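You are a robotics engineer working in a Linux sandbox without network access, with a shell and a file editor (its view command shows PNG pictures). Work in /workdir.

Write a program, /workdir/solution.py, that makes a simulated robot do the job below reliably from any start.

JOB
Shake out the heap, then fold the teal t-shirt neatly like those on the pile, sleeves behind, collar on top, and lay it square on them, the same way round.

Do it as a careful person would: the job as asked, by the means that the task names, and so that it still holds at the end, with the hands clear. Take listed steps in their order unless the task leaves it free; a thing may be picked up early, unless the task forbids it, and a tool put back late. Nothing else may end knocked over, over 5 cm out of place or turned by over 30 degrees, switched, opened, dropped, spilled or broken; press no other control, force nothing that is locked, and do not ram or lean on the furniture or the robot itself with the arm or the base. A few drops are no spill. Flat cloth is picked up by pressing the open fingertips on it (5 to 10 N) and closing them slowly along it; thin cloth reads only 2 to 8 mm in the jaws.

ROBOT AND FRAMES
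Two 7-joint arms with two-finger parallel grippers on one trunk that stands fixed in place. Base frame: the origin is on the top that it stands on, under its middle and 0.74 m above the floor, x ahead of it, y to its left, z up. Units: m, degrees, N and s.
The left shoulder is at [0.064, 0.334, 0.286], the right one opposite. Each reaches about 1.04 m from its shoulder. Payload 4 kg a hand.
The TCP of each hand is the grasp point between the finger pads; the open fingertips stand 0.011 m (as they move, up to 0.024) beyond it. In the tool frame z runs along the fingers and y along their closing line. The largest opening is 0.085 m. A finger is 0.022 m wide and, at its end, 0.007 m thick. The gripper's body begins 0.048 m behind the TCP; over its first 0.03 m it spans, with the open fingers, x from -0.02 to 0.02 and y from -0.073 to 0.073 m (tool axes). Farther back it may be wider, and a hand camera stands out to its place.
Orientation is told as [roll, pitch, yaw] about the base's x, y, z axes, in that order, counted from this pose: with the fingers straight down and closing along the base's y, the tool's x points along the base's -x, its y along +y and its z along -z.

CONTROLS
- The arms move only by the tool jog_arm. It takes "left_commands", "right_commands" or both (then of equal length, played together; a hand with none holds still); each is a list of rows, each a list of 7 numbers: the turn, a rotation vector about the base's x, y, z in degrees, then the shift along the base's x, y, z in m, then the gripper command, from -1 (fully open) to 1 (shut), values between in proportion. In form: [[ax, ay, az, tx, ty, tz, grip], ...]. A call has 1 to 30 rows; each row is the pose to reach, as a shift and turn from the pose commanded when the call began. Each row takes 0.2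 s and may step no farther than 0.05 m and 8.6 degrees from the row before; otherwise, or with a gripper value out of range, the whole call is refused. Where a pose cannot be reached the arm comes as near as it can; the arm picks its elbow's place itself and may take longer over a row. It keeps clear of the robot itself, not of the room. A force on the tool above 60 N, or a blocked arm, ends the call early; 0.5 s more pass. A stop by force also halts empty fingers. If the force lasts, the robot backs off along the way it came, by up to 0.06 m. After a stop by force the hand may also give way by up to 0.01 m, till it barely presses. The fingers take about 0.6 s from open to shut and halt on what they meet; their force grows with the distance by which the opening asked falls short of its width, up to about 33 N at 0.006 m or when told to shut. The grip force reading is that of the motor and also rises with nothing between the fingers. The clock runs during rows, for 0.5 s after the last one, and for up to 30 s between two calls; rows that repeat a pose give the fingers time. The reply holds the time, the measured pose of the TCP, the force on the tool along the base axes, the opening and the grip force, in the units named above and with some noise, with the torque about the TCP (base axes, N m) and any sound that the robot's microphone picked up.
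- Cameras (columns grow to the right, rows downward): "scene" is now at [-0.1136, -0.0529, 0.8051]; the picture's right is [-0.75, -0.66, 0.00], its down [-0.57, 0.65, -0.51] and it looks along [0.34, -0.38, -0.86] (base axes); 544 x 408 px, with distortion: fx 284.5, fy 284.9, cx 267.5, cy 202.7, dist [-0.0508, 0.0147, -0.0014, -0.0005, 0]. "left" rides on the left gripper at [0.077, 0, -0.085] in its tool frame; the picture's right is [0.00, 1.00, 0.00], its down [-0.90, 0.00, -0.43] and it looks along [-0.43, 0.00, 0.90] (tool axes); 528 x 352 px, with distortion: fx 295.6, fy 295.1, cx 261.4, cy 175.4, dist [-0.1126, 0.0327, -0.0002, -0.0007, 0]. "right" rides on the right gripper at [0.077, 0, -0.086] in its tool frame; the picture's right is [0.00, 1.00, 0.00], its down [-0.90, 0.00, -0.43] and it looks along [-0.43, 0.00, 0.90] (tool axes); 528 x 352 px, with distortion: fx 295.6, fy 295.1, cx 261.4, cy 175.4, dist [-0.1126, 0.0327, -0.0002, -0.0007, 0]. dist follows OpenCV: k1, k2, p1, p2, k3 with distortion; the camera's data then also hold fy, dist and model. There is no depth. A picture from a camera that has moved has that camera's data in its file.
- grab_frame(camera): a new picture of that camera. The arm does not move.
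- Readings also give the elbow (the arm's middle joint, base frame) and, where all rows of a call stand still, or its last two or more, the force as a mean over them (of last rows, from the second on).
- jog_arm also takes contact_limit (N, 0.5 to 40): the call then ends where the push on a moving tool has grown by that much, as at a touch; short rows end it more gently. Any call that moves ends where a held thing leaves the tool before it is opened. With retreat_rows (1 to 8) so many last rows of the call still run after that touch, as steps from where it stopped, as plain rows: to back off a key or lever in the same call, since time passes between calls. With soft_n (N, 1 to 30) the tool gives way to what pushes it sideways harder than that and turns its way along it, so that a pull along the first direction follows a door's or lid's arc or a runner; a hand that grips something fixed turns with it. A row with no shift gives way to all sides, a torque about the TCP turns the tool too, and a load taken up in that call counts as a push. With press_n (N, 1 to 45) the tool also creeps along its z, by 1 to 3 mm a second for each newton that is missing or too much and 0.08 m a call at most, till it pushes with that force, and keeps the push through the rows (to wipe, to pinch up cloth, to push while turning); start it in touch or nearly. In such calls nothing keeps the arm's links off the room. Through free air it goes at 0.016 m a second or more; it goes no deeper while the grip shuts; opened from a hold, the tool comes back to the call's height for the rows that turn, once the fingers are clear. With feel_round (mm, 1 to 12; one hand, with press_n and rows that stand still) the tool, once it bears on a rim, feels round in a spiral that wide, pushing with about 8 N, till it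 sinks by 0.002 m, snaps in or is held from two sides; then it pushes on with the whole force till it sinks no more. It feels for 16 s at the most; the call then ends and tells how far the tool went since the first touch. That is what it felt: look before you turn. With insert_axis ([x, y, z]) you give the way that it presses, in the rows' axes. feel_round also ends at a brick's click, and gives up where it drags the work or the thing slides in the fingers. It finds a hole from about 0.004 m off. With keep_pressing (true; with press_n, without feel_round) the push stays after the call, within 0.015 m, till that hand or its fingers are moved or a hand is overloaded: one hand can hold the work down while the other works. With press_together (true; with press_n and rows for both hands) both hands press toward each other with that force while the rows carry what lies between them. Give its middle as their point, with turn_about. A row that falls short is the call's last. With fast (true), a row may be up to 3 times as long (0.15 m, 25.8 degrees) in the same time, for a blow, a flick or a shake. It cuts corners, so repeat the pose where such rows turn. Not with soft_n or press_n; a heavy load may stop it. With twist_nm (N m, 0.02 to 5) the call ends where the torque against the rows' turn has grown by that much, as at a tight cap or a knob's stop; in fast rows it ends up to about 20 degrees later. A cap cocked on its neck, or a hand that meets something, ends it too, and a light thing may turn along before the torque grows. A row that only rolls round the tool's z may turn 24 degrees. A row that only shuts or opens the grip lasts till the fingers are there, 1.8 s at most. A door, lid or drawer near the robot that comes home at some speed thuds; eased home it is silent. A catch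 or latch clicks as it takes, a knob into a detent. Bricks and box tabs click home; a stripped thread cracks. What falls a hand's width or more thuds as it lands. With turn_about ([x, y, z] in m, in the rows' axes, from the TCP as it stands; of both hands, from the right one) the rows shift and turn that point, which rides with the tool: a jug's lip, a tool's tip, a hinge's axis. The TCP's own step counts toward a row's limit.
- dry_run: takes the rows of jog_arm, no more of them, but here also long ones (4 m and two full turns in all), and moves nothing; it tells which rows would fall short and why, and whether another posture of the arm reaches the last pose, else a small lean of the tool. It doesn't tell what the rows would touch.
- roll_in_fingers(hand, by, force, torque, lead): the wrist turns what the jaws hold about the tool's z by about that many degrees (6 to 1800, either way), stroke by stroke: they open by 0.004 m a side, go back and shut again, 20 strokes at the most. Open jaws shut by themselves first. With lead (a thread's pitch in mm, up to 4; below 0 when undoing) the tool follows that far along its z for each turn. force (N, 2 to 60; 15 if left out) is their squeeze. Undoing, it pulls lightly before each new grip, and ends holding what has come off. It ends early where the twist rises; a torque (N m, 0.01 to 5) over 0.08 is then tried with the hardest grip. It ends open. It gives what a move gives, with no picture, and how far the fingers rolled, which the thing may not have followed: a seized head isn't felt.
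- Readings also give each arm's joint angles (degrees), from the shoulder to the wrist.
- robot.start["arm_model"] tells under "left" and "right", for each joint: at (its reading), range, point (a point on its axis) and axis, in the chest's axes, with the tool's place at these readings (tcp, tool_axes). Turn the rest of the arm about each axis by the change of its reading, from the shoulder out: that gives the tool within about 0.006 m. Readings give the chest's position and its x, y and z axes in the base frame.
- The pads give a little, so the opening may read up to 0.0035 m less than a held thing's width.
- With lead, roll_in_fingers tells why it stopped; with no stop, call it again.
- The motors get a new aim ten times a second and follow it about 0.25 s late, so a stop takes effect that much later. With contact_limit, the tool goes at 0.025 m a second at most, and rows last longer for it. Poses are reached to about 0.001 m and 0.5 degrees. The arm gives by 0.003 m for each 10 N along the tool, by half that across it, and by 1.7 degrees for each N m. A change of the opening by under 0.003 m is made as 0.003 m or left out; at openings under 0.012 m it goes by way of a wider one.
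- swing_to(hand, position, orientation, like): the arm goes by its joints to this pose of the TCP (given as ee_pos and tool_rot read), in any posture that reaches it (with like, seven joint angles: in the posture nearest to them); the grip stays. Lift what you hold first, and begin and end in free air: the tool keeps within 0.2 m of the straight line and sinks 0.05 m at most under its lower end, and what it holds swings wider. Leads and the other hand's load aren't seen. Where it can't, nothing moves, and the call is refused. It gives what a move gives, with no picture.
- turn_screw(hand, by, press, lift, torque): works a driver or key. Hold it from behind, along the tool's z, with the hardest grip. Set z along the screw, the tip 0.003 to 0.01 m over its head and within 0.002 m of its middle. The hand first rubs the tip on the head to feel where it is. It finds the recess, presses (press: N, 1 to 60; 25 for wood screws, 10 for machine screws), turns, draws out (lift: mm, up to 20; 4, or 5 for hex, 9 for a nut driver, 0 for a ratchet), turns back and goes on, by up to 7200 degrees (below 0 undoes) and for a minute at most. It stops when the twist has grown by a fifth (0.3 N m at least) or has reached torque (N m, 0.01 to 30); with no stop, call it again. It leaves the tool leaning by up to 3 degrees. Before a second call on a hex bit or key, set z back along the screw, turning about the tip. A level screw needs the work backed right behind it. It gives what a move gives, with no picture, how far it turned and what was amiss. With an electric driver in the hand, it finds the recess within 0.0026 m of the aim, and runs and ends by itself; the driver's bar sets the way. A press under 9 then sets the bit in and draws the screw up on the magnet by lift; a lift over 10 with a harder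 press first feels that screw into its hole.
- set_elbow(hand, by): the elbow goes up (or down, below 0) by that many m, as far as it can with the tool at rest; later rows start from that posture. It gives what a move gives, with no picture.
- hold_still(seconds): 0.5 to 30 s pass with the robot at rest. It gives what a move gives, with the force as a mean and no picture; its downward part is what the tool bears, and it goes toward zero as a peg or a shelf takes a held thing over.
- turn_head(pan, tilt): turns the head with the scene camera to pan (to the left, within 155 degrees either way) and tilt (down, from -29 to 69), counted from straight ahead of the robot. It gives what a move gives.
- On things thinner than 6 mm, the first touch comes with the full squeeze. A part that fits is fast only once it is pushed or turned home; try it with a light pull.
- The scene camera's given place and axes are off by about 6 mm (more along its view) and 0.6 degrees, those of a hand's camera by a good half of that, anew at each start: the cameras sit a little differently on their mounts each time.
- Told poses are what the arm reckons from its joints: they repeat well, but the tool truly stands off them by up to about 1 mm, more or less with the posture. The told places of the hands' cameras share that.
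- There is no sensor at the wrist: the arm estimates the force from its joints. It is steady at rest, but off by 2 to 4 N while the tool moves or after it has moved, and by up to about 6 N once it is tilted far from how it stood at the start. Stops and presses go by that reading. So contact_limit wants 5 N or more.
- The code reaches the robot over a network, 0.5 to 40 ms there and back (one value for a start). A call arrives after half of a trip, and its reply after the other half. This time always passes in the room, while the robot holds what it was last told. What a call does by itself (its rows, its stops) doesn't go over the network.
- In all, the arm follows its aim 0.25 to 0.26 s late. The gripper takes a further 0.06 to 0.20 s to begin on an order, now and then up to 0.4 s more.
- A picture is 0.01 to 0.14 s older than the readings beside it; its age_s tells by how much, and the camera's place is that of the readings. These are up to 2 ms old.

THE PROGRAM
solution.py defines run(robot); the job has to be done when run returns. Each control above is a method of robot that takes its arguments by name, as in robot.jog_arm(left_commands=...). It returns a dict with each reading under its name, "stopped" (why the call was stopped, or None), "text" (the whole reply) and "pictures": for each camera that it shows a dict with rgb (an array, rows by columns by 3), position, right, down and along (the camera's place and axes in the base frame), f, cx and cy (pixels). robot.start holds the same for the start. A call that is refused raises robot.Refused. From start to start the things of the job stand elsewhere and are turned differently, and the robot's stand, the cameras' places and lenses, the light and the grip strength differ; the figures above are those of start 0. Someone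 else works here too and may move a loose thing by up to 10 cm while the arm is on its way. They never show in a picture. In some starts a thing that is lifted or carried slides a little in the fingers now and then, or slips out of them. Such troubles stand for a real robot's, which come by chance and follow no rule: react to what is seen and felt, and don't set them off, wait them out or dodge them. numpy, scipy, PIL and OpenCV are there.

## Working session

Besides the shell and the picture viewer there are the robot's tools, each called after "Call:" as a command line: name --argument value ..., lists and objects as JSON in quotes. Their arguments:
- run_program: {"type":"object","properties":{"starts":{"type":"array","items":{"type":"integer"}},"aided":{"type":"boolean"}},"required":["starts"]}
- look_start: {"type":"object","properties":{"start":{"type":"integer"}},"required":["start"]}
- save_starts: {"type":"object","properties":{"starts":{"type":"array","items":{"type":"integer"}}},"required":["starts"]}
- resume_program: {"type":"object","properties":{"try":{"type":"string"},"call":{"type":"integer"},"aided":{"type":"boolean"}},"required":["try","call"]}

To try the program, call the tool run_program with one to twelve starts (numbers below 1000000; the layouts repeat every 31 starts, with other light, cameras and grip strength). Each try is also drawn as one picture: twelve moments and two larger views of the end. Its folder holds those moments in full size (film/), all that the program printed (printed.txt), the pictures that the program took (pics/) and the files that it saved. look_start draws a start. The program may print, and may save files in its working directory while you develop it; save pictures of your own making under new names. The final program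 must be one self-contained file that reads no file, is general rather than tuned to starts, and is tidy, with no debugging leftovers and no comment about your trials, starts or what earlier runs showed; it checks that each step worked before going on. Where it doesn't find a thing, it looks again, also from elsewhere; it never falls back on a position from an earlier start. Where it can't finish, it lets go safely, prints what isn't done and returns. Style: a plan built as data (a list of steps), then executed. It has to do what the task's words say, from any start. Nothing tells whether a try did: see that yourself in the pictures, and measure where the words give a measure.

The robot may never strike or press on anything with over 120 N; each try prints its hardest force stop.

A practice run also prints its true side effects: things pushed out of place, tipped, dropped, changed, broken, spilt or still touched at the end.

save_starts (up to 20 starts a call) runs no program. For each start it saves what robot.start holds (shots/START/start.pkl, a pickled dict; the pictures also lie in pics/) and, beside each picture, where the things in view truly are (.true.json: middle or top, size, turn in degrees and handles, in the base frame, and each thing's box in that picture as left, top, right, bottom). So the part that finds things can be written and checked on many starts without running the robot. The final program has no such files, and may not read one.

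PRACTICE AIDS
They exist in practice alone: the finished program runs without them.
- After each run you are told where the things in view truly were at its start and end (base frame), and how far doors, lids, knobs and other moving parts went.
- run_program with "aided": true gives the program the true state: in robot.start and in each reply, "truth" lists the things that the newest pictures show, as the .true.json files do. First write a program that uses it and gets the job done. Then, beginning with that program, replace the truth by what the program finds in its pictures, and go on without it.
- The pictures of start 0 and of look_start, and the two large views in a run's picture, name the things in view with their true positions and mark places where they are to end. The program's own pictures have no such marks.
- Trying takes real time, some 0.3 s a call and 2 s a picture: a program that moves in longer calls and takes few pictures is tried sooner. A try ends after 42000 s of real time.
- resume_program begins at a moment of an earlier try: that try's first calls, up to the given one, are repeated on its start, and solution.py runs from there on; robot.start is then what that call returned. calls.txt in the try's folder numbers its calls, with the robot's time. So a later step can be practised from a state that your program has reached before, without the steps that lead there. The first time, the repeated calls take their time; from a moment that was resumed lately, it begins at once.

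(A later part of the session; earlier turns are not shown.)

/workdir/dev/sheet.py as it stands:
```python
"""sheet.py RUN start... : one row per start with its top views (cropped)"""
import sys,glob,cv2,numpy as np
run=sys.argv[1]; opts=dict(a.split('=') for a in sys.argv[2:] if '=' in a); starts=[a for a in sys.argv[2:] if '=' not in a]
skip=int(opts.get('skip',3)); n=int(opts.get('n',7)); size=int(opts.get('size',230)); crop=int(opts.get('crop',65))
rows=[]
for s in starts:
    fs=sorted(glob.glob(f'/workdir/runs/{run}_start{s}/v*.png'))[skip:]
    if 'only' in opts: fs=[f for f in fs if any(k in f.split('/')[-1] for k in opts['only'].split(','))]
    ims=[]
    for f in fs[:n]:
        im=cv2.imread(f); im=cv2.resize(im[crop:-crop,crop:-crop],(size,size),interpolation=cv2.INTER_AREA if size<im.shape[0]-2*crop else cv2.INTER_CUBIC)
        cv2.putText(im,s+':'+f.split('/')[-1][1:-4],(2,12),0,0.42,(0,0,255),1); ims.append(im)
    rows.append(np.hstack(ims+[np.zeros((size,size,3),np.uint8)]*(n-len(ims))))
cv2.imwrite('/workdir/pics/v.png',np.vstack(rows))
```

```bash
cd /workdir; python3 dev/sheet.py 014 25 27 19 29 4 1 skip=3 n=7 size=230; for s in 27 4 1; do echo == $s; cut -c1-230 runs/014_start$s/log.txt | grep -v "truth own" | head -90; done
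```

```text
== 27
   0.0     0 start 27 {'tip_inset': 0.016, 'side_lean': 0, 'side_sweep': 0}
   0.0     0 STEP ready
   8.0     6    swing_to left [-31.6, 9.8, -1.8, 102.9, 0.4, 67.5, -0.4]
  15.8    13    swing_to right [-32.1, 9.9, -2.3, 102.8, 0.5, 67.6, -0.5]
  15.8    13 STEP find
  20.5    22    look v01_find.png left eye [0.578, -0.102, 0.442]
  23.1    25    look v02_find.png right eye [0.531, -0.203, 0.502]
  24.7    27    pile [0.538, -0.205] -82.336 0.22 0.186 0.03
  26.9    30    lays {'shaken': ([0.188, -0.01], 27.664, True, 1.085), 'forward': ([0.146, 0.005], 27.664, True, 10.313)}
  26.9    30 STEP shake
  28.7    32    look v03_shake.png right eye [0.6, 0.061, 0.38]
  28.7    33    route 4.5 l at [0.693, 0.13] yaw 34 lean 0/35 r at [0.522, 0.014] yaw 34 lean 0/0
  38.8   272    fingers l w0.0064 g8 z0.027 F[-1.0, 0.0, 7.1] r w0.0032 g39 z0.027 F[1.3, -1.5, 7.5]
  41.0   349    fingers l w0.0044 g39 z0.028 F[0.5, -0.7, 3.6] r w0.0032 g39 z0.027 F[1.2, -1.4, 7.5]
  51.6   667    STOP jog_arm stopped in row 4 (left hand): the force on the tool changed by as much as was asked; the commanded pose now lies on the 
  51.6   667    taut 0.448 l w0.0040 g39 z0.351 F[0.4, -4.4, -0.2] r w0.0032 g39 z0.351 F[0.4, 2.2, -1.6]
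  61.5   911    elbow off right 0.137 twist 90 [6.2, 51.8, -47.1, 70.4, 37.1, 73.0, 65.3]
  61.5   911 STEP spread
  64.6   914    elbow off right 0.136 twist 90 [6.2, 51.8, -47.0, 70.3, 37.1, 73.0, 65.3]
  64.6   914    look v04_spread.png left eye [0.293, 0.115, 0.563]
  64.6   914    route 4.7 l at [0.193, 0.16] yaw 304 lean 12/12 r at [0.445, -0.208] yaw 124 lean 0/11
  67.3   917    elbow off right 0.163 twist 107 [-16.1, 40.5, -50.9, 110.0, 41.3, 49.9, 67.8]
  69.0   918    set_elbow right [0.0, 32.0, -24.7, 110.7, 19.7, 41.4, 87.9]
  70.1   933    STOP jog_arm stopped in row 2 (right hand): the force on the tool passed its limit at 60 N (the readings are from after the stop); th
  70.1   933 TROUBLE a move was stopped (stopped in row 2 (right hand): the force on the tool passed its limit at 60 N (the readings are from after the stop); the commanded pose is now the measured one) -> None l w0.0452 g0 z0.042
  72.6   937 STEP shake
  75.0   940    look v05_shake.png right eye [0.37, 0.11, 0.562]
  75.0   940    route 1.5 l at [0.186, 0.163] yaw 330 lean 12/12 r at [0.567, -0.06] yaw 330 lean 0/0
  85.5  1123    fingers l w0.0036 g37 z0.027 F[-0.5, -0.9, 7.7] r w0.0060 g5 z0.027 F[3.1, -0.9, 7.3]
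  87.6  1187    fingers l w0.0036 g37 z0.027 F[-0.2, -0.4, 9.3] r w0.0040 g39 z0.027 F[2.5, -0.1, 1.4]
  93.3  1340    STOP jog_arm stopped in row 2 (right hand): the force on the tool changed by as much as was asked; the commanded pose now lies on the
  93.3  1340    taut 0.498 l w0.0036 g36 z0.353 F[0.1, -5.7, 0.1] r w0.0040 g39 z0.353 F[0.3, 1.9, 0.4]
 101.5  1553 STEP spread
 104.0  1557    look v06_spread.png left eye [0.344, 0.068, 0.562]
 104.0  1557    route 11.5 l at [0.209, 0.098] yaw 304 lean 6/11 r at [0.471, -0.291] yaw 304 lean 0/11
 107.5  1571    STOP jog_arm stopped in row 2 (right hand): the force on the tool passed its limit at 60 N (the readings are from after the stop); th
 107.5  1571 TROUBLE a move was stopped (stopped in row 2 (right hand): the force on the tool passed its limit at 60 N (the readings are from after the stop); the commanded pose is now the measured one) -> None l w0.0452 g0 z0.061
 109.0  1578 STEP shake
 111.7  1581    look v07_shake.png right eye [0.396, 0.12, 0.441]
 111.7  1581    route 0.4 l at [0.385, 0.328] yaw 273 lean 0/11 r at [0.409, -0.097] yaw 93 lean 0/0
 118.3  1671    fingers l w0.0036 g39 z0.025 F[-0.8, -1.4, 7.8] r w0.0027 g31 z0.026 F[2.9, 1.3, 6.8]
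 123.2  1798    STOP jog_arm stopped in row 2 (left hand): the force on the tool changed by as much as was asked; the commanded pose now lies on the 
 123.2  1798    taut 0.488 l w0.0036 g39 z0.352 F[0.7, -4.5, -0.5] r w0.0027 g31 z0.351 F[0.0, 3.2, -1.3]
 132.0  1988 STEP spread
 134.4  1991    look v08_spread.png left eye [0.344, 0.068, 0.562]
 134.4  1991    route 1.5 l at [0.343, 0.038] yaw 292 lean 0/0 r at [0.479, -0.293] yaw 112 lean 0/11
 138.3  2008    STOP jog_arm stopped in row 2 (right hand): the force on the tool passed its limit at 60 N (the readings are from after the stop); th
 138.3  2008 TROUBLE a move was stopped (stopped in row 2 (right hand): the force on the tool passed its limit at 60 N (the readings are from after the stop); the commanded pose is now the measured one) -> None l w0.0448 g0 z0.044
 140.8  2024 END
== 4
   0.0     0 start 4 {'tip_inset': 0.023, 'side_rise': 0.08}
   0.0     0 STEP ready
   8.1     6    swing_to left [-28.2, 9.7, 2.4, 102.9, -0.4, 67.6, 0.6]
  15.5    12    swing_to right [-27.0, 9.5, 3.8, 103.2, -0.6, 67.3, 1.1]
  15.5    12 STEP find
  19.5    18    look v01_find.png right eye [0.342, -0.032, 0.381]
  21.3    21    look v02_find.png right eye [0.398, -0.13, 0.501]
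  22.9    25    pile [0.399, -0.134] -37.925 0.222 0.187 0.042
  25.3    28    lays {'shaken': ([0.113, -0.012], -27.925, True, 4.861), 'forward': ([0.162, 0.051], -37.925, True, 15.629)}
  25.3    28 STEP shake
  27.0    30    look v03_shake.png right eye [0.254, 0.071, 0.38]
  27.0    31    route 3.3 l at [0.256, 0.172] yaw 86 lean 6/11 r at [0.242, -0.028] yaw 86 lean 6/22
  29.9    33    elbow off right 0.167 twist 27 [15.0, 32.6, -62.1, 115.8, 36.1, 53.5, -10.2]
  31.9    35    set_elbow right [38.0, 20.9, -26.5, 116.6, 12.7, 45.2, 14.0]
  39.2   252    fingers l w0.0072 g3 z0.030 F[0.2, 0.2, 6.4] r w0.0068 g3 z0.026 F[1.9, -0.2, 7.4]
  41.4   324    fingers l w0.0044 g28 z0.032 F[-0.9, 0.7, 0.6] r w0.0044 g28 z0.028 F[0.6, 0.9, 1.1]
  49.5   567    STOP jog_arm stopped in row 4 (left hand): the force on the tool changed by as much as was asked; the commanded pose now lies on the 
  49.5   567    taut 0.439 l w0.0040 g28 z0.355 F[-1.2, -3.6, 2.1] r w0.0044 g28 z0.355 F[1.0, 3.7, 0.1]
  57.3   803 STEP spread
  59.9   806    look v04_spread.png right eye [0.224, -0.145, 0.56]
  59.9   806    route 2.2 l at [0.246, 0.105] yaw 68 lean 0/11 r at [0.146, -0.146] yaw 68 lean 18/18
  62.2   808    elbow off right 0.25 twist 2 [-63.7, -42.0, -99.2, 134.3, -41.7, 58.5, 62.5]
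  64.7   810    set_elbow right [-96.4, -19.9, -151.1, 135.4, -10.9, 39.4, 22.1]
  71.7  1002    fingers l w0.0056 g6 z0.027 F[0.2, 0.1, 7.1] r w0.0044 g8 z0.028 F[0.1, 0.7, 7.0]
  77.8  1200    fingers l w0.0040 g8 z0.029 F[0.2, -0.2, -0.3] r w0.0040 g9 z0.030 F[-0.2, 0.6, 0.3]
  82.4  1313    STOP jog_arm stopped in row 2 (left hand): the force on the tool changed by as much as was asked; the commanded pose now lies on the 
  82.4  1313    taut 0.306 l w0.0040 g8 z0.475 F[-1.6, -2.6, 0.1] r w0.0040 g8 z0.475 F[0.7, 3.6, 0.5]
  91.7  1525    elbow off right 0.166 twist 52 [-41.2, 34.6, -57.9, 118.9, 40.0, 48.3, 11.6]
  91.7  1525 STEP measure
  94.2  1531    elbow off right 0.164 twist 60 [-61.2, 22.6, -107.6, 95.1, 11.6, 77.3, 33.9]
  95.7  1532    set_elbow right [-78.7, 9.2, -105.9, 95.1, -5.5, 77.0, 54.0]
  95.7  1533    look v05_measure.png right eye [0.357, -0.101, 0.5]
  98.4  1536    NOTE left hand out of reach, approached as far as the arm can: row 8 (row 8: the arm would meet the other arm; short by 0.023 m and 2.0 degrees)
  98.4  1536    elbow off right 0.164 twist 48 [-126.4, -25.2, -100.0, 101.9, -26.0, 74.8, 80.1]
  98.4  1536 TROUBLE the left hand fell short -> None l w0.0853 g0 z0.450 F[0.7, 0.4, 0.2] r w0.0853 g0 z0.270 F[0.4, 0.9, 1.0]
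  99.8  1537    elbow off right 0.164 twist 48 [-126.3, -25.2, -100.0, 101.9, -26.0, 74.8, 80.1]
  99.8  1537 STEP spread
 100.5  1538    NOTE left hand out of reach, approached as far as the arm can: row 1 (row 1: the arm would meet the other arm; short by 0.01 m and 1.0 degrees)
 100.5  1538    elbow off right 0.164 twist 48 [-126.3, -25.2, -100.0, 101.9, -25.9, 74.8, 80.1]
 100.5  1538 TROUBLE the left hand fell short -> None l w0.0853 g0 z0.449 F[0.5, 0.4, 0.3] r w0.0853 g0 z0.270 F[0.5, 0.7, 1.0]
 101.8  1539    elbow off right 0.164 twist 48 [-126.3, -25.2, -100.0, 101.9, -25.9, 74.8, 80.1]
 101.8  1539 STEP shake
 102.5  1539    NOTE left hand out of reach, approached as far as the arm can: row 1 (row 1: the arm would meet the other arm; short by 0.011 m and 1.0 degrees)
 102.5  1539    elbow off right 0.164 twist 48 [-126.3, -25.2, -100.0, 101.9, -26.0, 74.8, 80.1]
 102.5  1539 TROUBLE the left hand fell short -> None l w0.0853 g0 z0.449 F[0.6, 0.4, 0.3] r w0.0853 g0 z0.270 F[0.4, 0.6, 1.0]
 103.8  1540    elbow off right 0.164 twist 48 [-126.3, -25.2, -100.0, 101.9, -25.9, 74.8, 80.1]
 103.8  1540 END
== 1
   0.0     0 start 1 {'tip_inset': 0.03, 'half_lean': 0}
   0.0     0 STEP ready
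   7.9     6    swing_to left [-27.7, 9.6, 2.6, 103.0, -0.2, 67.6, 0.4]
  15.2    12    swing_to right [-28.8, 9.4, 1.9, 103.3, -0.5, 67.1, 0.8]
  15.2    12 STEP find
  19.8    18    look v01_find.png left eye [0.292, 0.012, 0.503]
  21.3    20    look v02_find.png left eye [0.349, -0.103, 0.503]
  22.9    22    pile [0.353, -0.108] -47.695 0.225 0.188 0.029
  25.7    26    lays {'shaken': ([0.189, 0.013], -27.695, True, 2.934), 'forward': ([0.151, 0.114], -47.695, True, 14.624)}
  25.7    26 STEP shake
  27.5    28    look v03_shake.png left eye [0.181, 0.125, 0.383]
  27.5    29    route 10.7 l at [0.182, 0.22] yaw 326 lean 24/35 r at [0.17, 0.037] yaw 116 lean 6/11
  38.7   282    fingers l w0.0072 g7 z0.031 F[-1.3, -4.1, 7.1] r w0.0043 g41 z0.027 F[-0.6, 1.0, 9.3]
  41.2   385    fingers l w0.0048 g41 z0.034 F[0.1, -2.5, 0.8] r w0.0043 g41 z0.027 F[-0.6, 1.0, 9.4]
  45.2   539    elbow off left 0.196 twist -98 [-29.3, 33.7, -81.9, 92.1, 0.7, 69.3, 70.3]
  50.5   739    STOP jog_arm stopped in row 5 (left hand): the force on the tool changed by as much as was asked; the commanded pose now lies on the 
  50.5   739    elbow off left 0.145 twist -95 [-25.6, 25.5, -73.9, 84.9, 15.1, 84.2, 70.6]
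  50.5   739    taut 0.404 l w0.0040 g41 z0.354 F[-2.9, -5.5, -1.1] r w0.0043 g41 z0.353 F[2.8, 4.4, -1.7]
  53.5   837    elbow off left 0.145 twist -95 [-25.2, 25.7, -74.4, 85.0, 15.2, 84.3, 70.0]
  59.4  1024    elbow off left 0.153 twist -88 [6.3, 54.9, -50.2, 73.4, 42.0, 69.9, 59.8]
  59.4  1024 STEP spread
  61.7  1039    look v04_spread.png right eye [0.346, -0.066, 0.561]
  61.7  1040    route 1.0 l at [0.338, 0.082] yaw 62 lean 0/0 r at [0.228, -0.125] yaw 62 lean 6/11
  68.7  1154    fingers l w0.0032 g41 z0.027 F[0.2, -0.5, 6.4] r w0.0032 g41 z0.027 F[1.7, 0.8, 8.3]
  73.7  1287    STOP jog_arm stopped in row 1 (right hand): the force on the tool changed by as much as was asked; the commanded pose now lies on the
  73.7  1287    taut 0.291 l w0.0032 g41 z0.472 F[-2.5, -3.4, -1.0] r w0.0032 g41 z0.473 F[2.3, 4.2, -0.2]
  82.8  1504 STEP measure
  85.3  1515    look v05_measure.png right eye [0.32, -0.07, 0.381]
  88.4  1518    look v06_measure.png left eye [0.293, -0.056, 0.563]
  88.4  1519    outline s -0.001 0.419 len 0.408 0.03:-119/100 0.06:-169/158 0.12:-209/208 0.18:-136/207 0.24:-135/138 0.30:-141/142 0.36:-148/142 0.40:-147/143
  88.4  1519 STEP left side
  88.4  1519    route 0.3 l at [0.373, 0.106] yaw -43 lean 0/30 r at [0.539, -0.136] yaw 47 lean 0/30
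  94.7  1628    fingers l w0.0036 g41 z0.026 F[-1.2, -4.3, 6.9] r w0.0032 g41 z0.026 F[-0.1, 1.4, 7.6]
 102.8  1807    look v07_leftside.png left eye [0.32, -0.106, 0.562]
 102.8  1807    outline s 0.015 0.417 len 0.408 0.03:-90/76 0.06:-156/91 0.12:-199/92 0.18:-124/122 0.24:-124/117 0.30:-133/110 0.36:-143/88 0.40:-144/70
 102.8  1807 STEP right side
 102.8  1807    route 0.3 l at [0.117, -0.164] yaw -43 lean 0/30 r at [0.354, -0.304] yaw 47 lean 0/30
 112.2  2021    fingers l w0.0040 g10 z0.026 F[1.4, -0.7, 6.7] r w0.0060 g5 z0.026 F[1.9, -0.5, 6.9]
 118.4  2240    fingers l w0.0040 g14 z0.028 F[-0.8, -0.6, 1.5] r w0.0036 g14 z0.028 F[2.2, -0.1, 0.8]
 124.6  2373    look v08_rightside.png right eye [0.3, -0.125, 0.5]
 124.6  2373    outline s 0.021 0.416 len 0.408 0.03:-55/31 0.06:-99/95 0.12:-101/102 0.18:-83/133 0.24:-87/135 0.30:-87/135 0.36:-73/108 0.40:-65/107
 124.6  2373 STEP half
 124.6  2373    route 8.0 r at [0.253, 0.065] yaw 47 lean 18/22 l at [0.152, -0.042] yaw 227 lean 6/22
 136.2  2618    fingers l w0.0040 g40 z0.029 F[1.6, -3.8, 6.7] r w0.0060 g9 z0.029 F[0.1, -0.5, 7.5]
 138.9  2733    fingers l w0.0040 g41 z0.029 F[1.8, -4.0, 6.7] r w0.0040 g41 z0.030 F[0.4, 0.2, 3.2]
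 144.8  2930 STEP stack
 147.5  2961    look v09_stack.png left eye [0.407, -0.184, 0.442]
 147.5  2961    route 0.0 r at [0.272, -0.041] yaw 47 lean 0/0
 153.8  3005    fingers l w0.0852 g0 z0.270 F[0.9, -3.2, 0.9] r w0.0000 g30 z0.062 F[0.1, 2.8, 2.1]
 153.8  3005 TROUBLE the right hand caught no cloth -> None l w0.0852 g0 z0.270 F[0.9, -3.2, 0.9] r w0.0000 g30 z0.062 F[0.1, 2.8, 2.1]
 156.1  3023 STEP stack
 158.0  3026    look v10_stack.png right eye [0.417, -0.141, 0.441]
 158.0  3026    route 0.0 r at [0.264, -0.044] yaw 48 lean 0/0
 162.9  3066    fingers l w0.0852 g0 z0.270 F[1.2, -1.9, 0.7] r w0.0000 g31 z0.061 F[0.2, 1.2, 3.6]
 162.9  3066 TROUBLE the right hand caught no cloth -> None l w0.0852 g0 z0.270 F[1.2, -1.9, 0.7] r w0.0000 g31 z0.061 F[0.2, 1.2, 3.6]
 164.4  3084 STEP stack
 166.3  3086    look v11_stack.png right eye [0.416, -0.154, 0.441]
 166.3  3086    route 0.0 r at [0.26, -0.038] yaw 47 lean 0/0
 171.6  3131    fingers l w0.0852 g0 z0.270 F[1.3, -1.9, 1.0] r w0.0000 g32 z0.060 F[1.0, -0.1, 6.7]
 171.6  3131 TROUBLE the right hand caught no cloth -> None l w0.0852 g0 z0.270 F[1.3, -1.9, 1.0] r w0.0000 g32 z0.060 F[1.0, -0.1, 6.7]
 173.1  3150 END
```

View /workdir/pics/v.png

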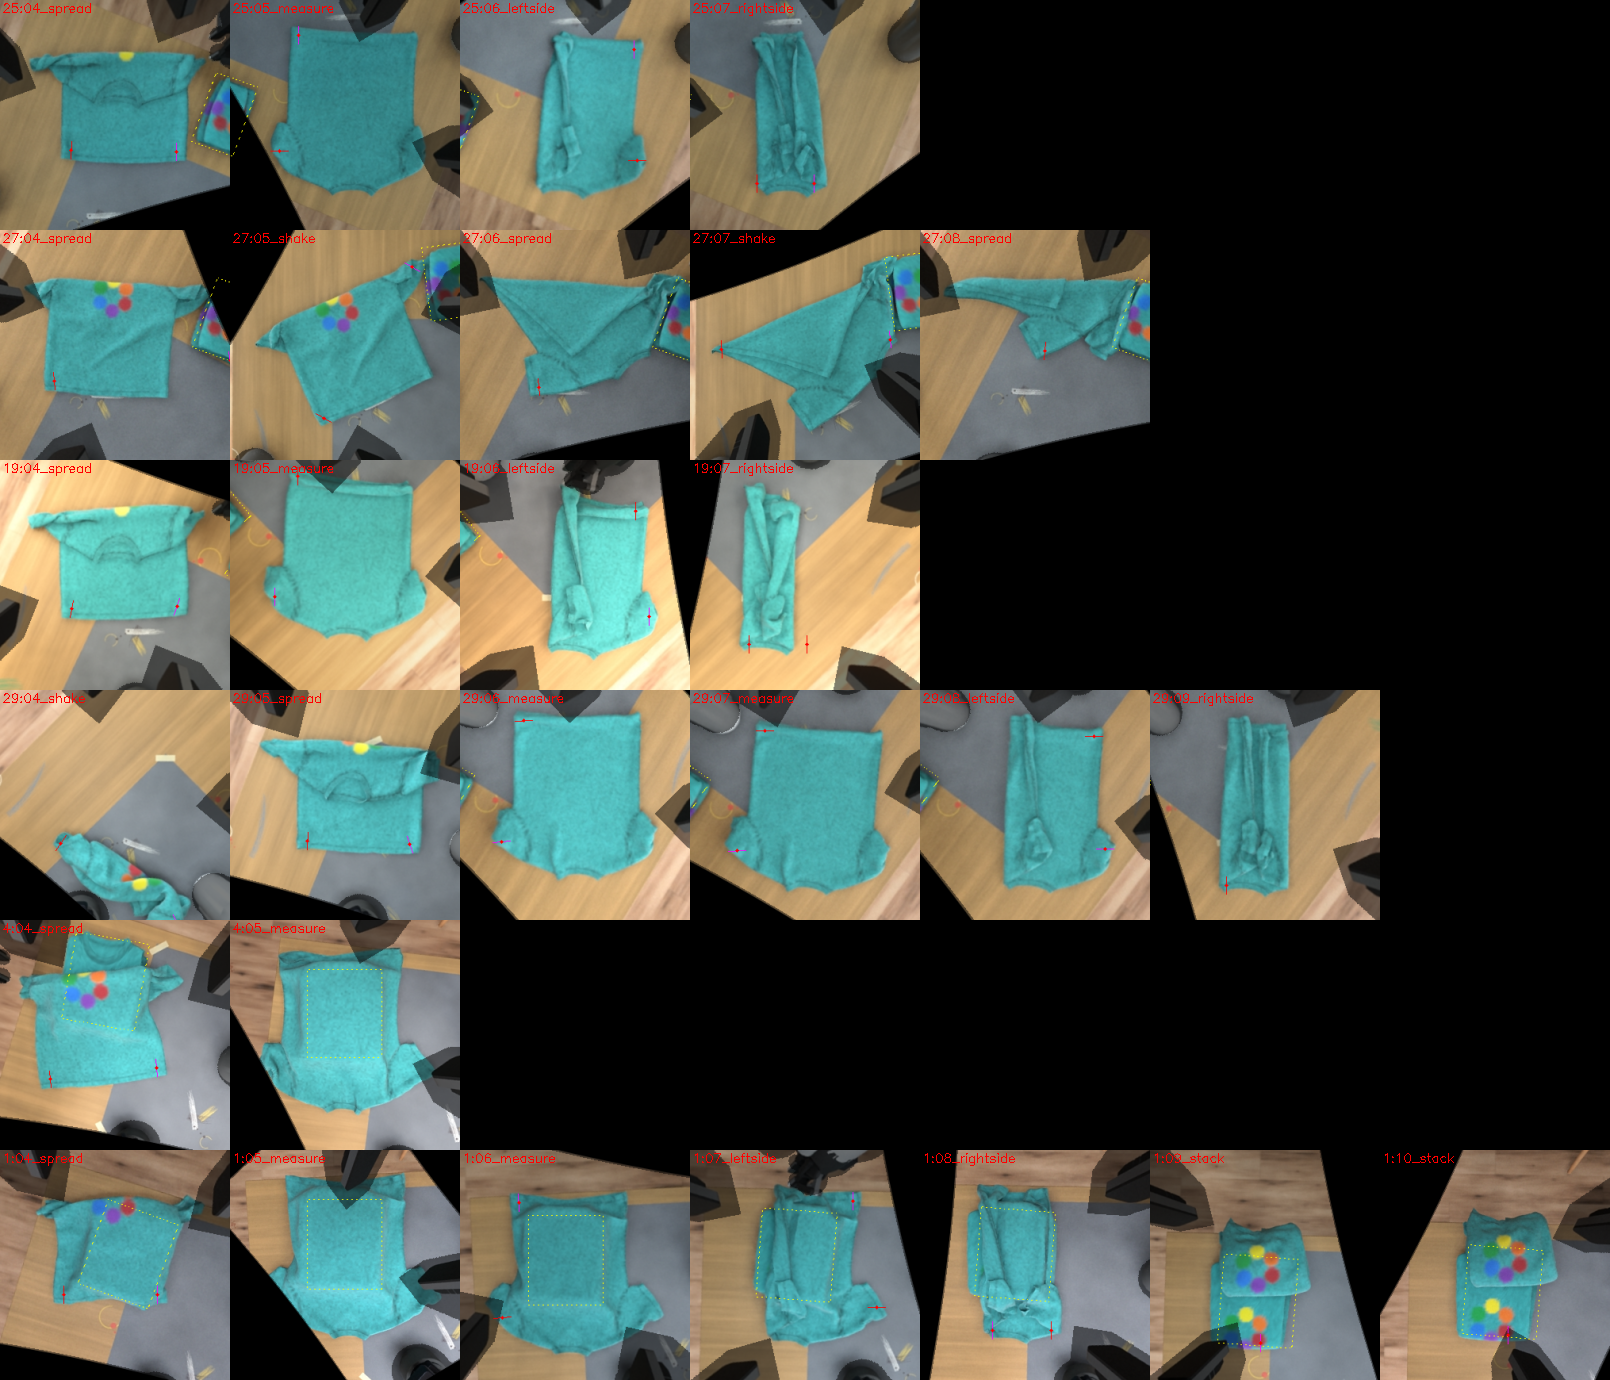

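```bash
cd /workdir; ls runs/014_start27 runs/014_start27/pics runs/014_start27/film; cat runs/014_start27/calls.txt | head -60; cat runs/014_start27/printed.txt | head
```

```text
runs/014_start27:
calls.txt
film
film.png
log.txt
pics
printed.txt
solution.py
v01_find.png
v02_find.png
v03_shake.png
v04_spread.png
v05_shake.png
v06_spread.png
v07_shake.png
v08_spread.png

runs/014_start27/film:
00_0s.png
01_16s.png
02_23s.png
03_39s.png
04_52s.png
05_61s.png
06_78s.png
07_91s.png
08_102s.png
09_114s.png
10_126s.png
11_141s.png

runs/014_start27/pics:
000_left.json
000_left.png
000_right.json
000_right.png
000_scene.json
000_scene.png
005_scene.json
005_scene.png
007_left.json
007_left.png
010_right.json
010_right.png
012_right.json
012_right.png
016_right.json
016_right.png
027_scene.json
027_scene.png
031_left.json
031_left.png
039_right.json
039_right.png
050_scene.json
050_scene.png
054_left.json
054_left.png
060_right.json
060_right.png
069_scene.json
069_scene.png
073_left.json
073_left.png
1 8.0 s swing_to
2 15.8 s swing_to
3 15.8 s grab_frame
4 20.5 s jog_arm
5 20.5 s grab_frame
6 23.1 s jog_arm
7 23.1 s grab_frame
8 24.7 s jog_arm
9 24.7 s grab_frame
10 26.9 s turn_head
11 28.7 s jog_arm
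12 28.7 s grab_frame
13 30.9 s jog_arm
14 32.7 s jog_arm
15 38.8 s jog_arm
16 41.0 s jog_arm
17 45.8 s jog_arm
18 51.6 s jog_arm
19 55.2 s jog_arm
20 55.2 s grab_frame
21 61.5 s jog_arm
22 64.6 s jog_arm
23 64.7 s grab_frame
24 67.3 s jog_arm
25 69.0 s set_elbow
26 70.1 s jog_arm
27 72.6 s jog_arm
28 75.0 s jog_arm
29 75.0 s grab_frame
30 78.1 s jog_arm
31 79.4 s jog_arm
32 85.5 s jog_arm
33 87.6 s jog_arm
34 91.1 s jog_arm
35 93.3 s jog_arm
36 96.0 s jog_arm
37 96.0 s grab_frame
38 101.5 s jog_arm
39 104.0 s jog_arm
40 104.0 s grab_frame
41 106.5 s jog_arm
42 107.5 s jog_arm
43 109.0 s jog_arm
44 111.7 s jog_arm
45 111.7 s grab_frame
46 114.2 s jog_arm
47 115.4 s jog_arm
48 118.3 s jog_arm
49 121.0 s jog_arm
50 123.2 s jog_arm
51 125.9 s jog_arm
52 125.9 s grab_frame
53 132.0 s jog_arm
54 134.4 s jog_arm
55 134.4 s grab_frame
56 137.2 s jog_arm
57 138.3 s jog_arm
58 140.8 s jog_arm
Giving up, as a move was stopped (stopped in row 2 (right hand): the force on the tool passed its limit at 60 N (the readings are from after the stop); the commanded pose is now the measured one). Not done: lay the shirt out face down; see that it lies flat; fold one side and its sleeve onto the back; fold the other side onto the back; fold it in half, collar on top; lay it square on the pile; see that it lies square on the pile
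```

View /workdir/runs/014_start17/film.png

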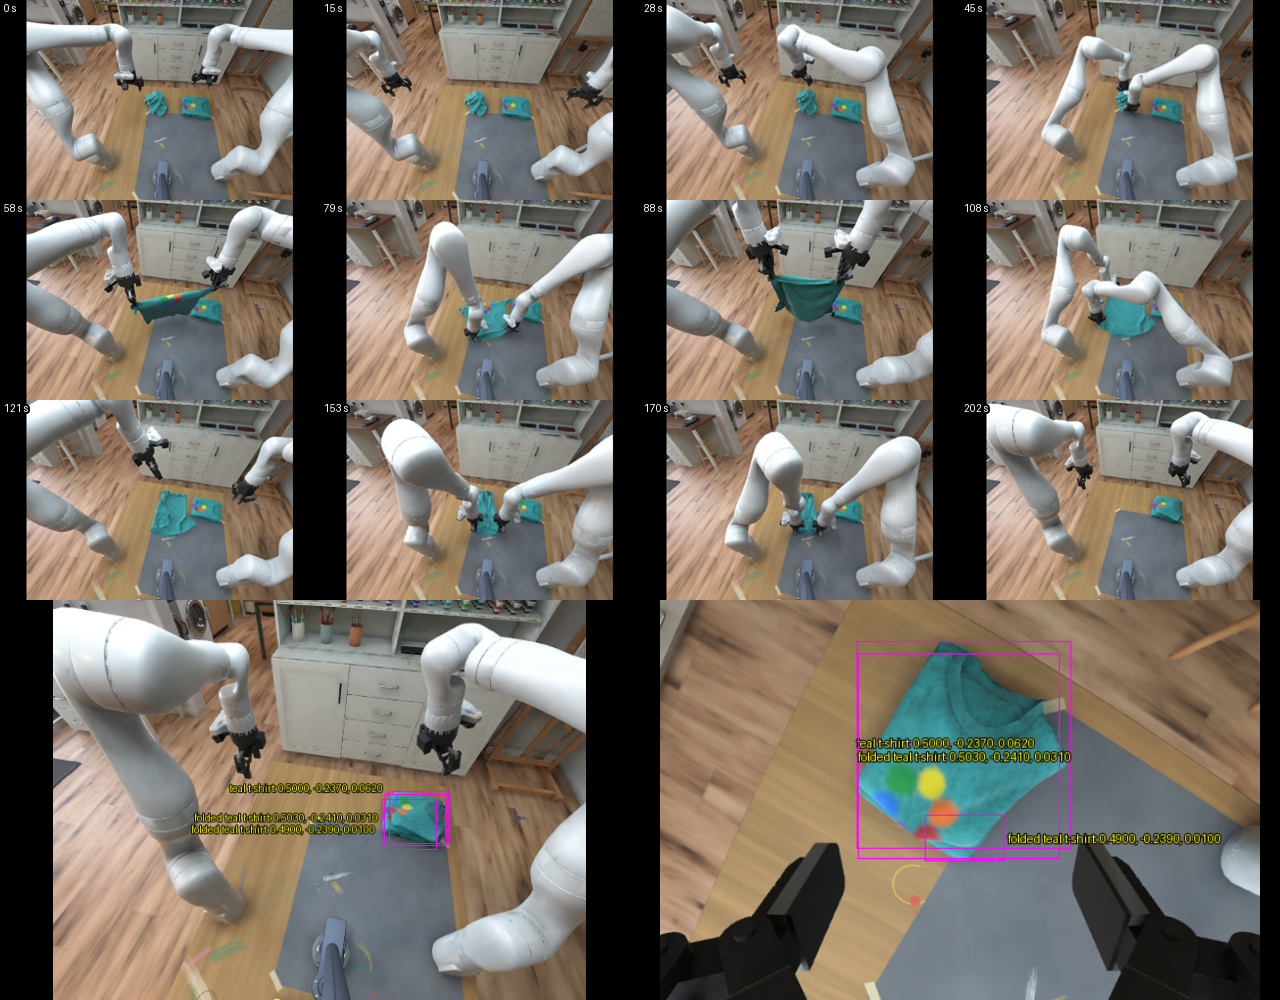

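```bash
cd /workdir; cut -c1-260 runs/014_start17/log.txt | tail -42
```

```text
  87.6  1571    truth own [[0.27, 0.233, 0.436], [0.309, -0.065, 0.448], [0.358, -0.115, 0.135], [0.306, 0.243, 0.159]] neck [0.313, 0.069, 0.068] top 0.469 open 0.18
  93.8  1706 STEP measure
  96.2  1709    truth own [[0.561, 0.258, 0.006], [0.607, -0.036, 0.014], [0.358, -0.157, 0.001], [0.3, 0.254, 0.014]] neck [0.22, 0.039, 0.002] top 0.029 open 0.86
  96.2  1709    look v05_measure.png left eye [0.383, 0.077, 0.502]
  96.2  1709    outline s -0.001 0.411 len 0.407 0.03:-109/93 0.06:-159/146 0.12:-226/222 0.18:-183/201 0.24:-153/158 0.30:-156/157 0.36:-161/156 0.40:-159/163
  96.2  1709 STEP left side
  96.2  1709    route 2.0 r at [0.289, 0.242] yaw 9 lean 6/30 l at [0.568, 0.231] yaw 279 lean 6/19
 107.9  1889    fingers l w0.0077 g8 z0.027 F[-1.0, -2.5, 7.3] r w0.0048 g7 z0.026 F[1.5, -5.1, 7.2]
 114.0  2067    fingers l w0.0064 g16 z0.028 F[-0.2, -2.2, 2.4] r w0.0045 g11 z0.027 F[0.4, -3.3, 2.9]
 119.1  2193    elbow off right 0.134 twist -27 [-0.7, 33.3, -45.4, 124.2, -11.8, 15.8, -16.2]
 121.5  2197    truth own [[0.596, 0.15, 0.016], [0.608, -0.05, 0.013], [0.358, -0.157, 0.001], [0.352, 0.044, 0.017]] neck [0.239, 0.064, 0.002] top 0.045 open 0.62
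 121.5  2197    look v06_leftside.png left eye [0.365, 0.088, 0.563]
 121.5  2197    outline s 0.022 0.431 len 0.407 0.03:-46/12 0.06:-134/106 0.12:-221/100 0.18:-184/90 0.24:-155/79 0.30:-162/65 0.36:-166/44 0.40:-164/46
 121.5  2197 STEP right side
 121.5  2197    route 0.8 r at [0.35, -0.146] yaw 9 lean 0/25 l at [0.607, -0.058] yaw 279 lean 0/30
 132.5  2410    fingers l w0.0045 g11 z0.026 F[-1.2, -0.6, 7.7] r w0.0035 g12 z0.026 F[-0.2, -1.1, 8.3]
 138.7  2615    fingers l w0.0045 g12 z0.027 F[-0.3, -0.1, 3.2] r w0.0035 g12 z0.026 F[-0.2, -1.1, 8.7]
 146.5  2736    truth own [[0.581, 0.185, 0.014], [0.629, 0.059, 0.02], [0.312, 0.048, 0.02], [0.355, 0.045, 0.013]] neck [0.246, 0.048, 0.002] top 0.046 open 0.41
 146.5  2736    look v07_rightside.png left eye [0.385, 0.035, 0.502]
 146.5  2736    outline s 0.023 0.426 len 0.407 0.03:-55/61 0.06:-105/93 0.12:-97/87 0.18:-85/81 0.24:-81/75 0.30:-72/69 0.36:-57/72 0.40:-57/88
 146.5  2736 STEP half
 146.5  2736    route 3.4 l at [0.253, 0.109] yaw 99 lean 0/11 r at [0.276, -0.036] yaw 279 lean 6/11
 150.7  2740    elbow off left 0.28 twist 144 [102.0, 45.8, 89.9, 137.7, -63.4, 60.8, -69.6]
 153.1  2741    set_elbow left [78.1, 20.0, 41.9, 137.0, -38.2, 28.7, -103.3]
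 156.9  2820    fingers l w0.0000 g30 z0.028 F[1.4, 0.9, 6.5] r w0.0032 g38 z0.029 F[2.0, -2.4, 6.3]
 156.9  2820 TROUBLE the left hand caught no cloth -> None l w0.0000 g30 z0.028 F[1.4, 0.9, 6.5] r w0.0032 g38 z0.029 F[2.0, -2.4, 6.3]
 159.3  2872 STEP half
 159.3  2872    route 3.4 l at [0.253, 0.109] yaw 99 lean 0/11 r at [0.276, -0.036] yaw 279 lean 6/11
 168.3  3055    fingers l w0.0048 g11 z0.029 F[-0.2, -1.0, 6.8] r w0.0045 g38 z0.028 F[2.2, -1.3, 6.8]
 170.5  3116    fingers l w0.0035 g38 z0.031 F[0.6, -1.1, 1.8] r w0.0045 g38 z0.028 F[2.3, -1.3, 6.9]
 176.2  3252 STEP stack
 178.8  3255    truth own [[0.622, 0.183, 0.011], [0.646, 0.042, 0.009], [0.603, 0.035, 0.012], [0.584, 0.093, 0.026]] neck [0.664, 0.118, 0.002] top 0.047 open 0.24
 178.8  3255    look v08_stack.png left eye [0.545, 0.08, 0.442]
 178.8  3255    route 0.5 r at [0.477, 0.077] yaw 98 lean 0/40
 182.9  3258    elbow off right 0.137 twist 53 [23.3, 55.2, -45.0, 71.3, 38.7, 68.3, 28.4]
 184.6  3280    elbow off right 0.138 twist 53 [24.5, 60.4, -41.5, 74.2, 41.4, 60.7, 26.3]
 186.9  3332    elbow off right 0.137 twist 53 [24.6, 60.8, -41.2, 74.2, 41.7, 60.1, 26.1]
 186.9  3332    fingers l w0.0851 g0 z0.270 F[-0.6, -1.0, 0.4] r w0.0051 g37 z0.032 F[0.1, -2.8, 6.5]
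 200.3  3576 STEP check
 202.3  3579    truth own [[0.584, -0.347, 0.039], [0.422, -0.31, 0.056], [0.443, -0.267, 0.055], [0.5, -0.249, 0.072]] neck [0.5, -0.328, 0.058] top 0.092 open 0.24
 202.3  3579    look v09_check.png right eye [0.505, -0.244, 0.44]
 202.3  3579 END
```

```bash
cd /workdir; python3 dev/sheet.py 014 17 29 13 skip=3 n=4 size=420 crop=80 only=side,stack,check
```

```text
(no output)
```

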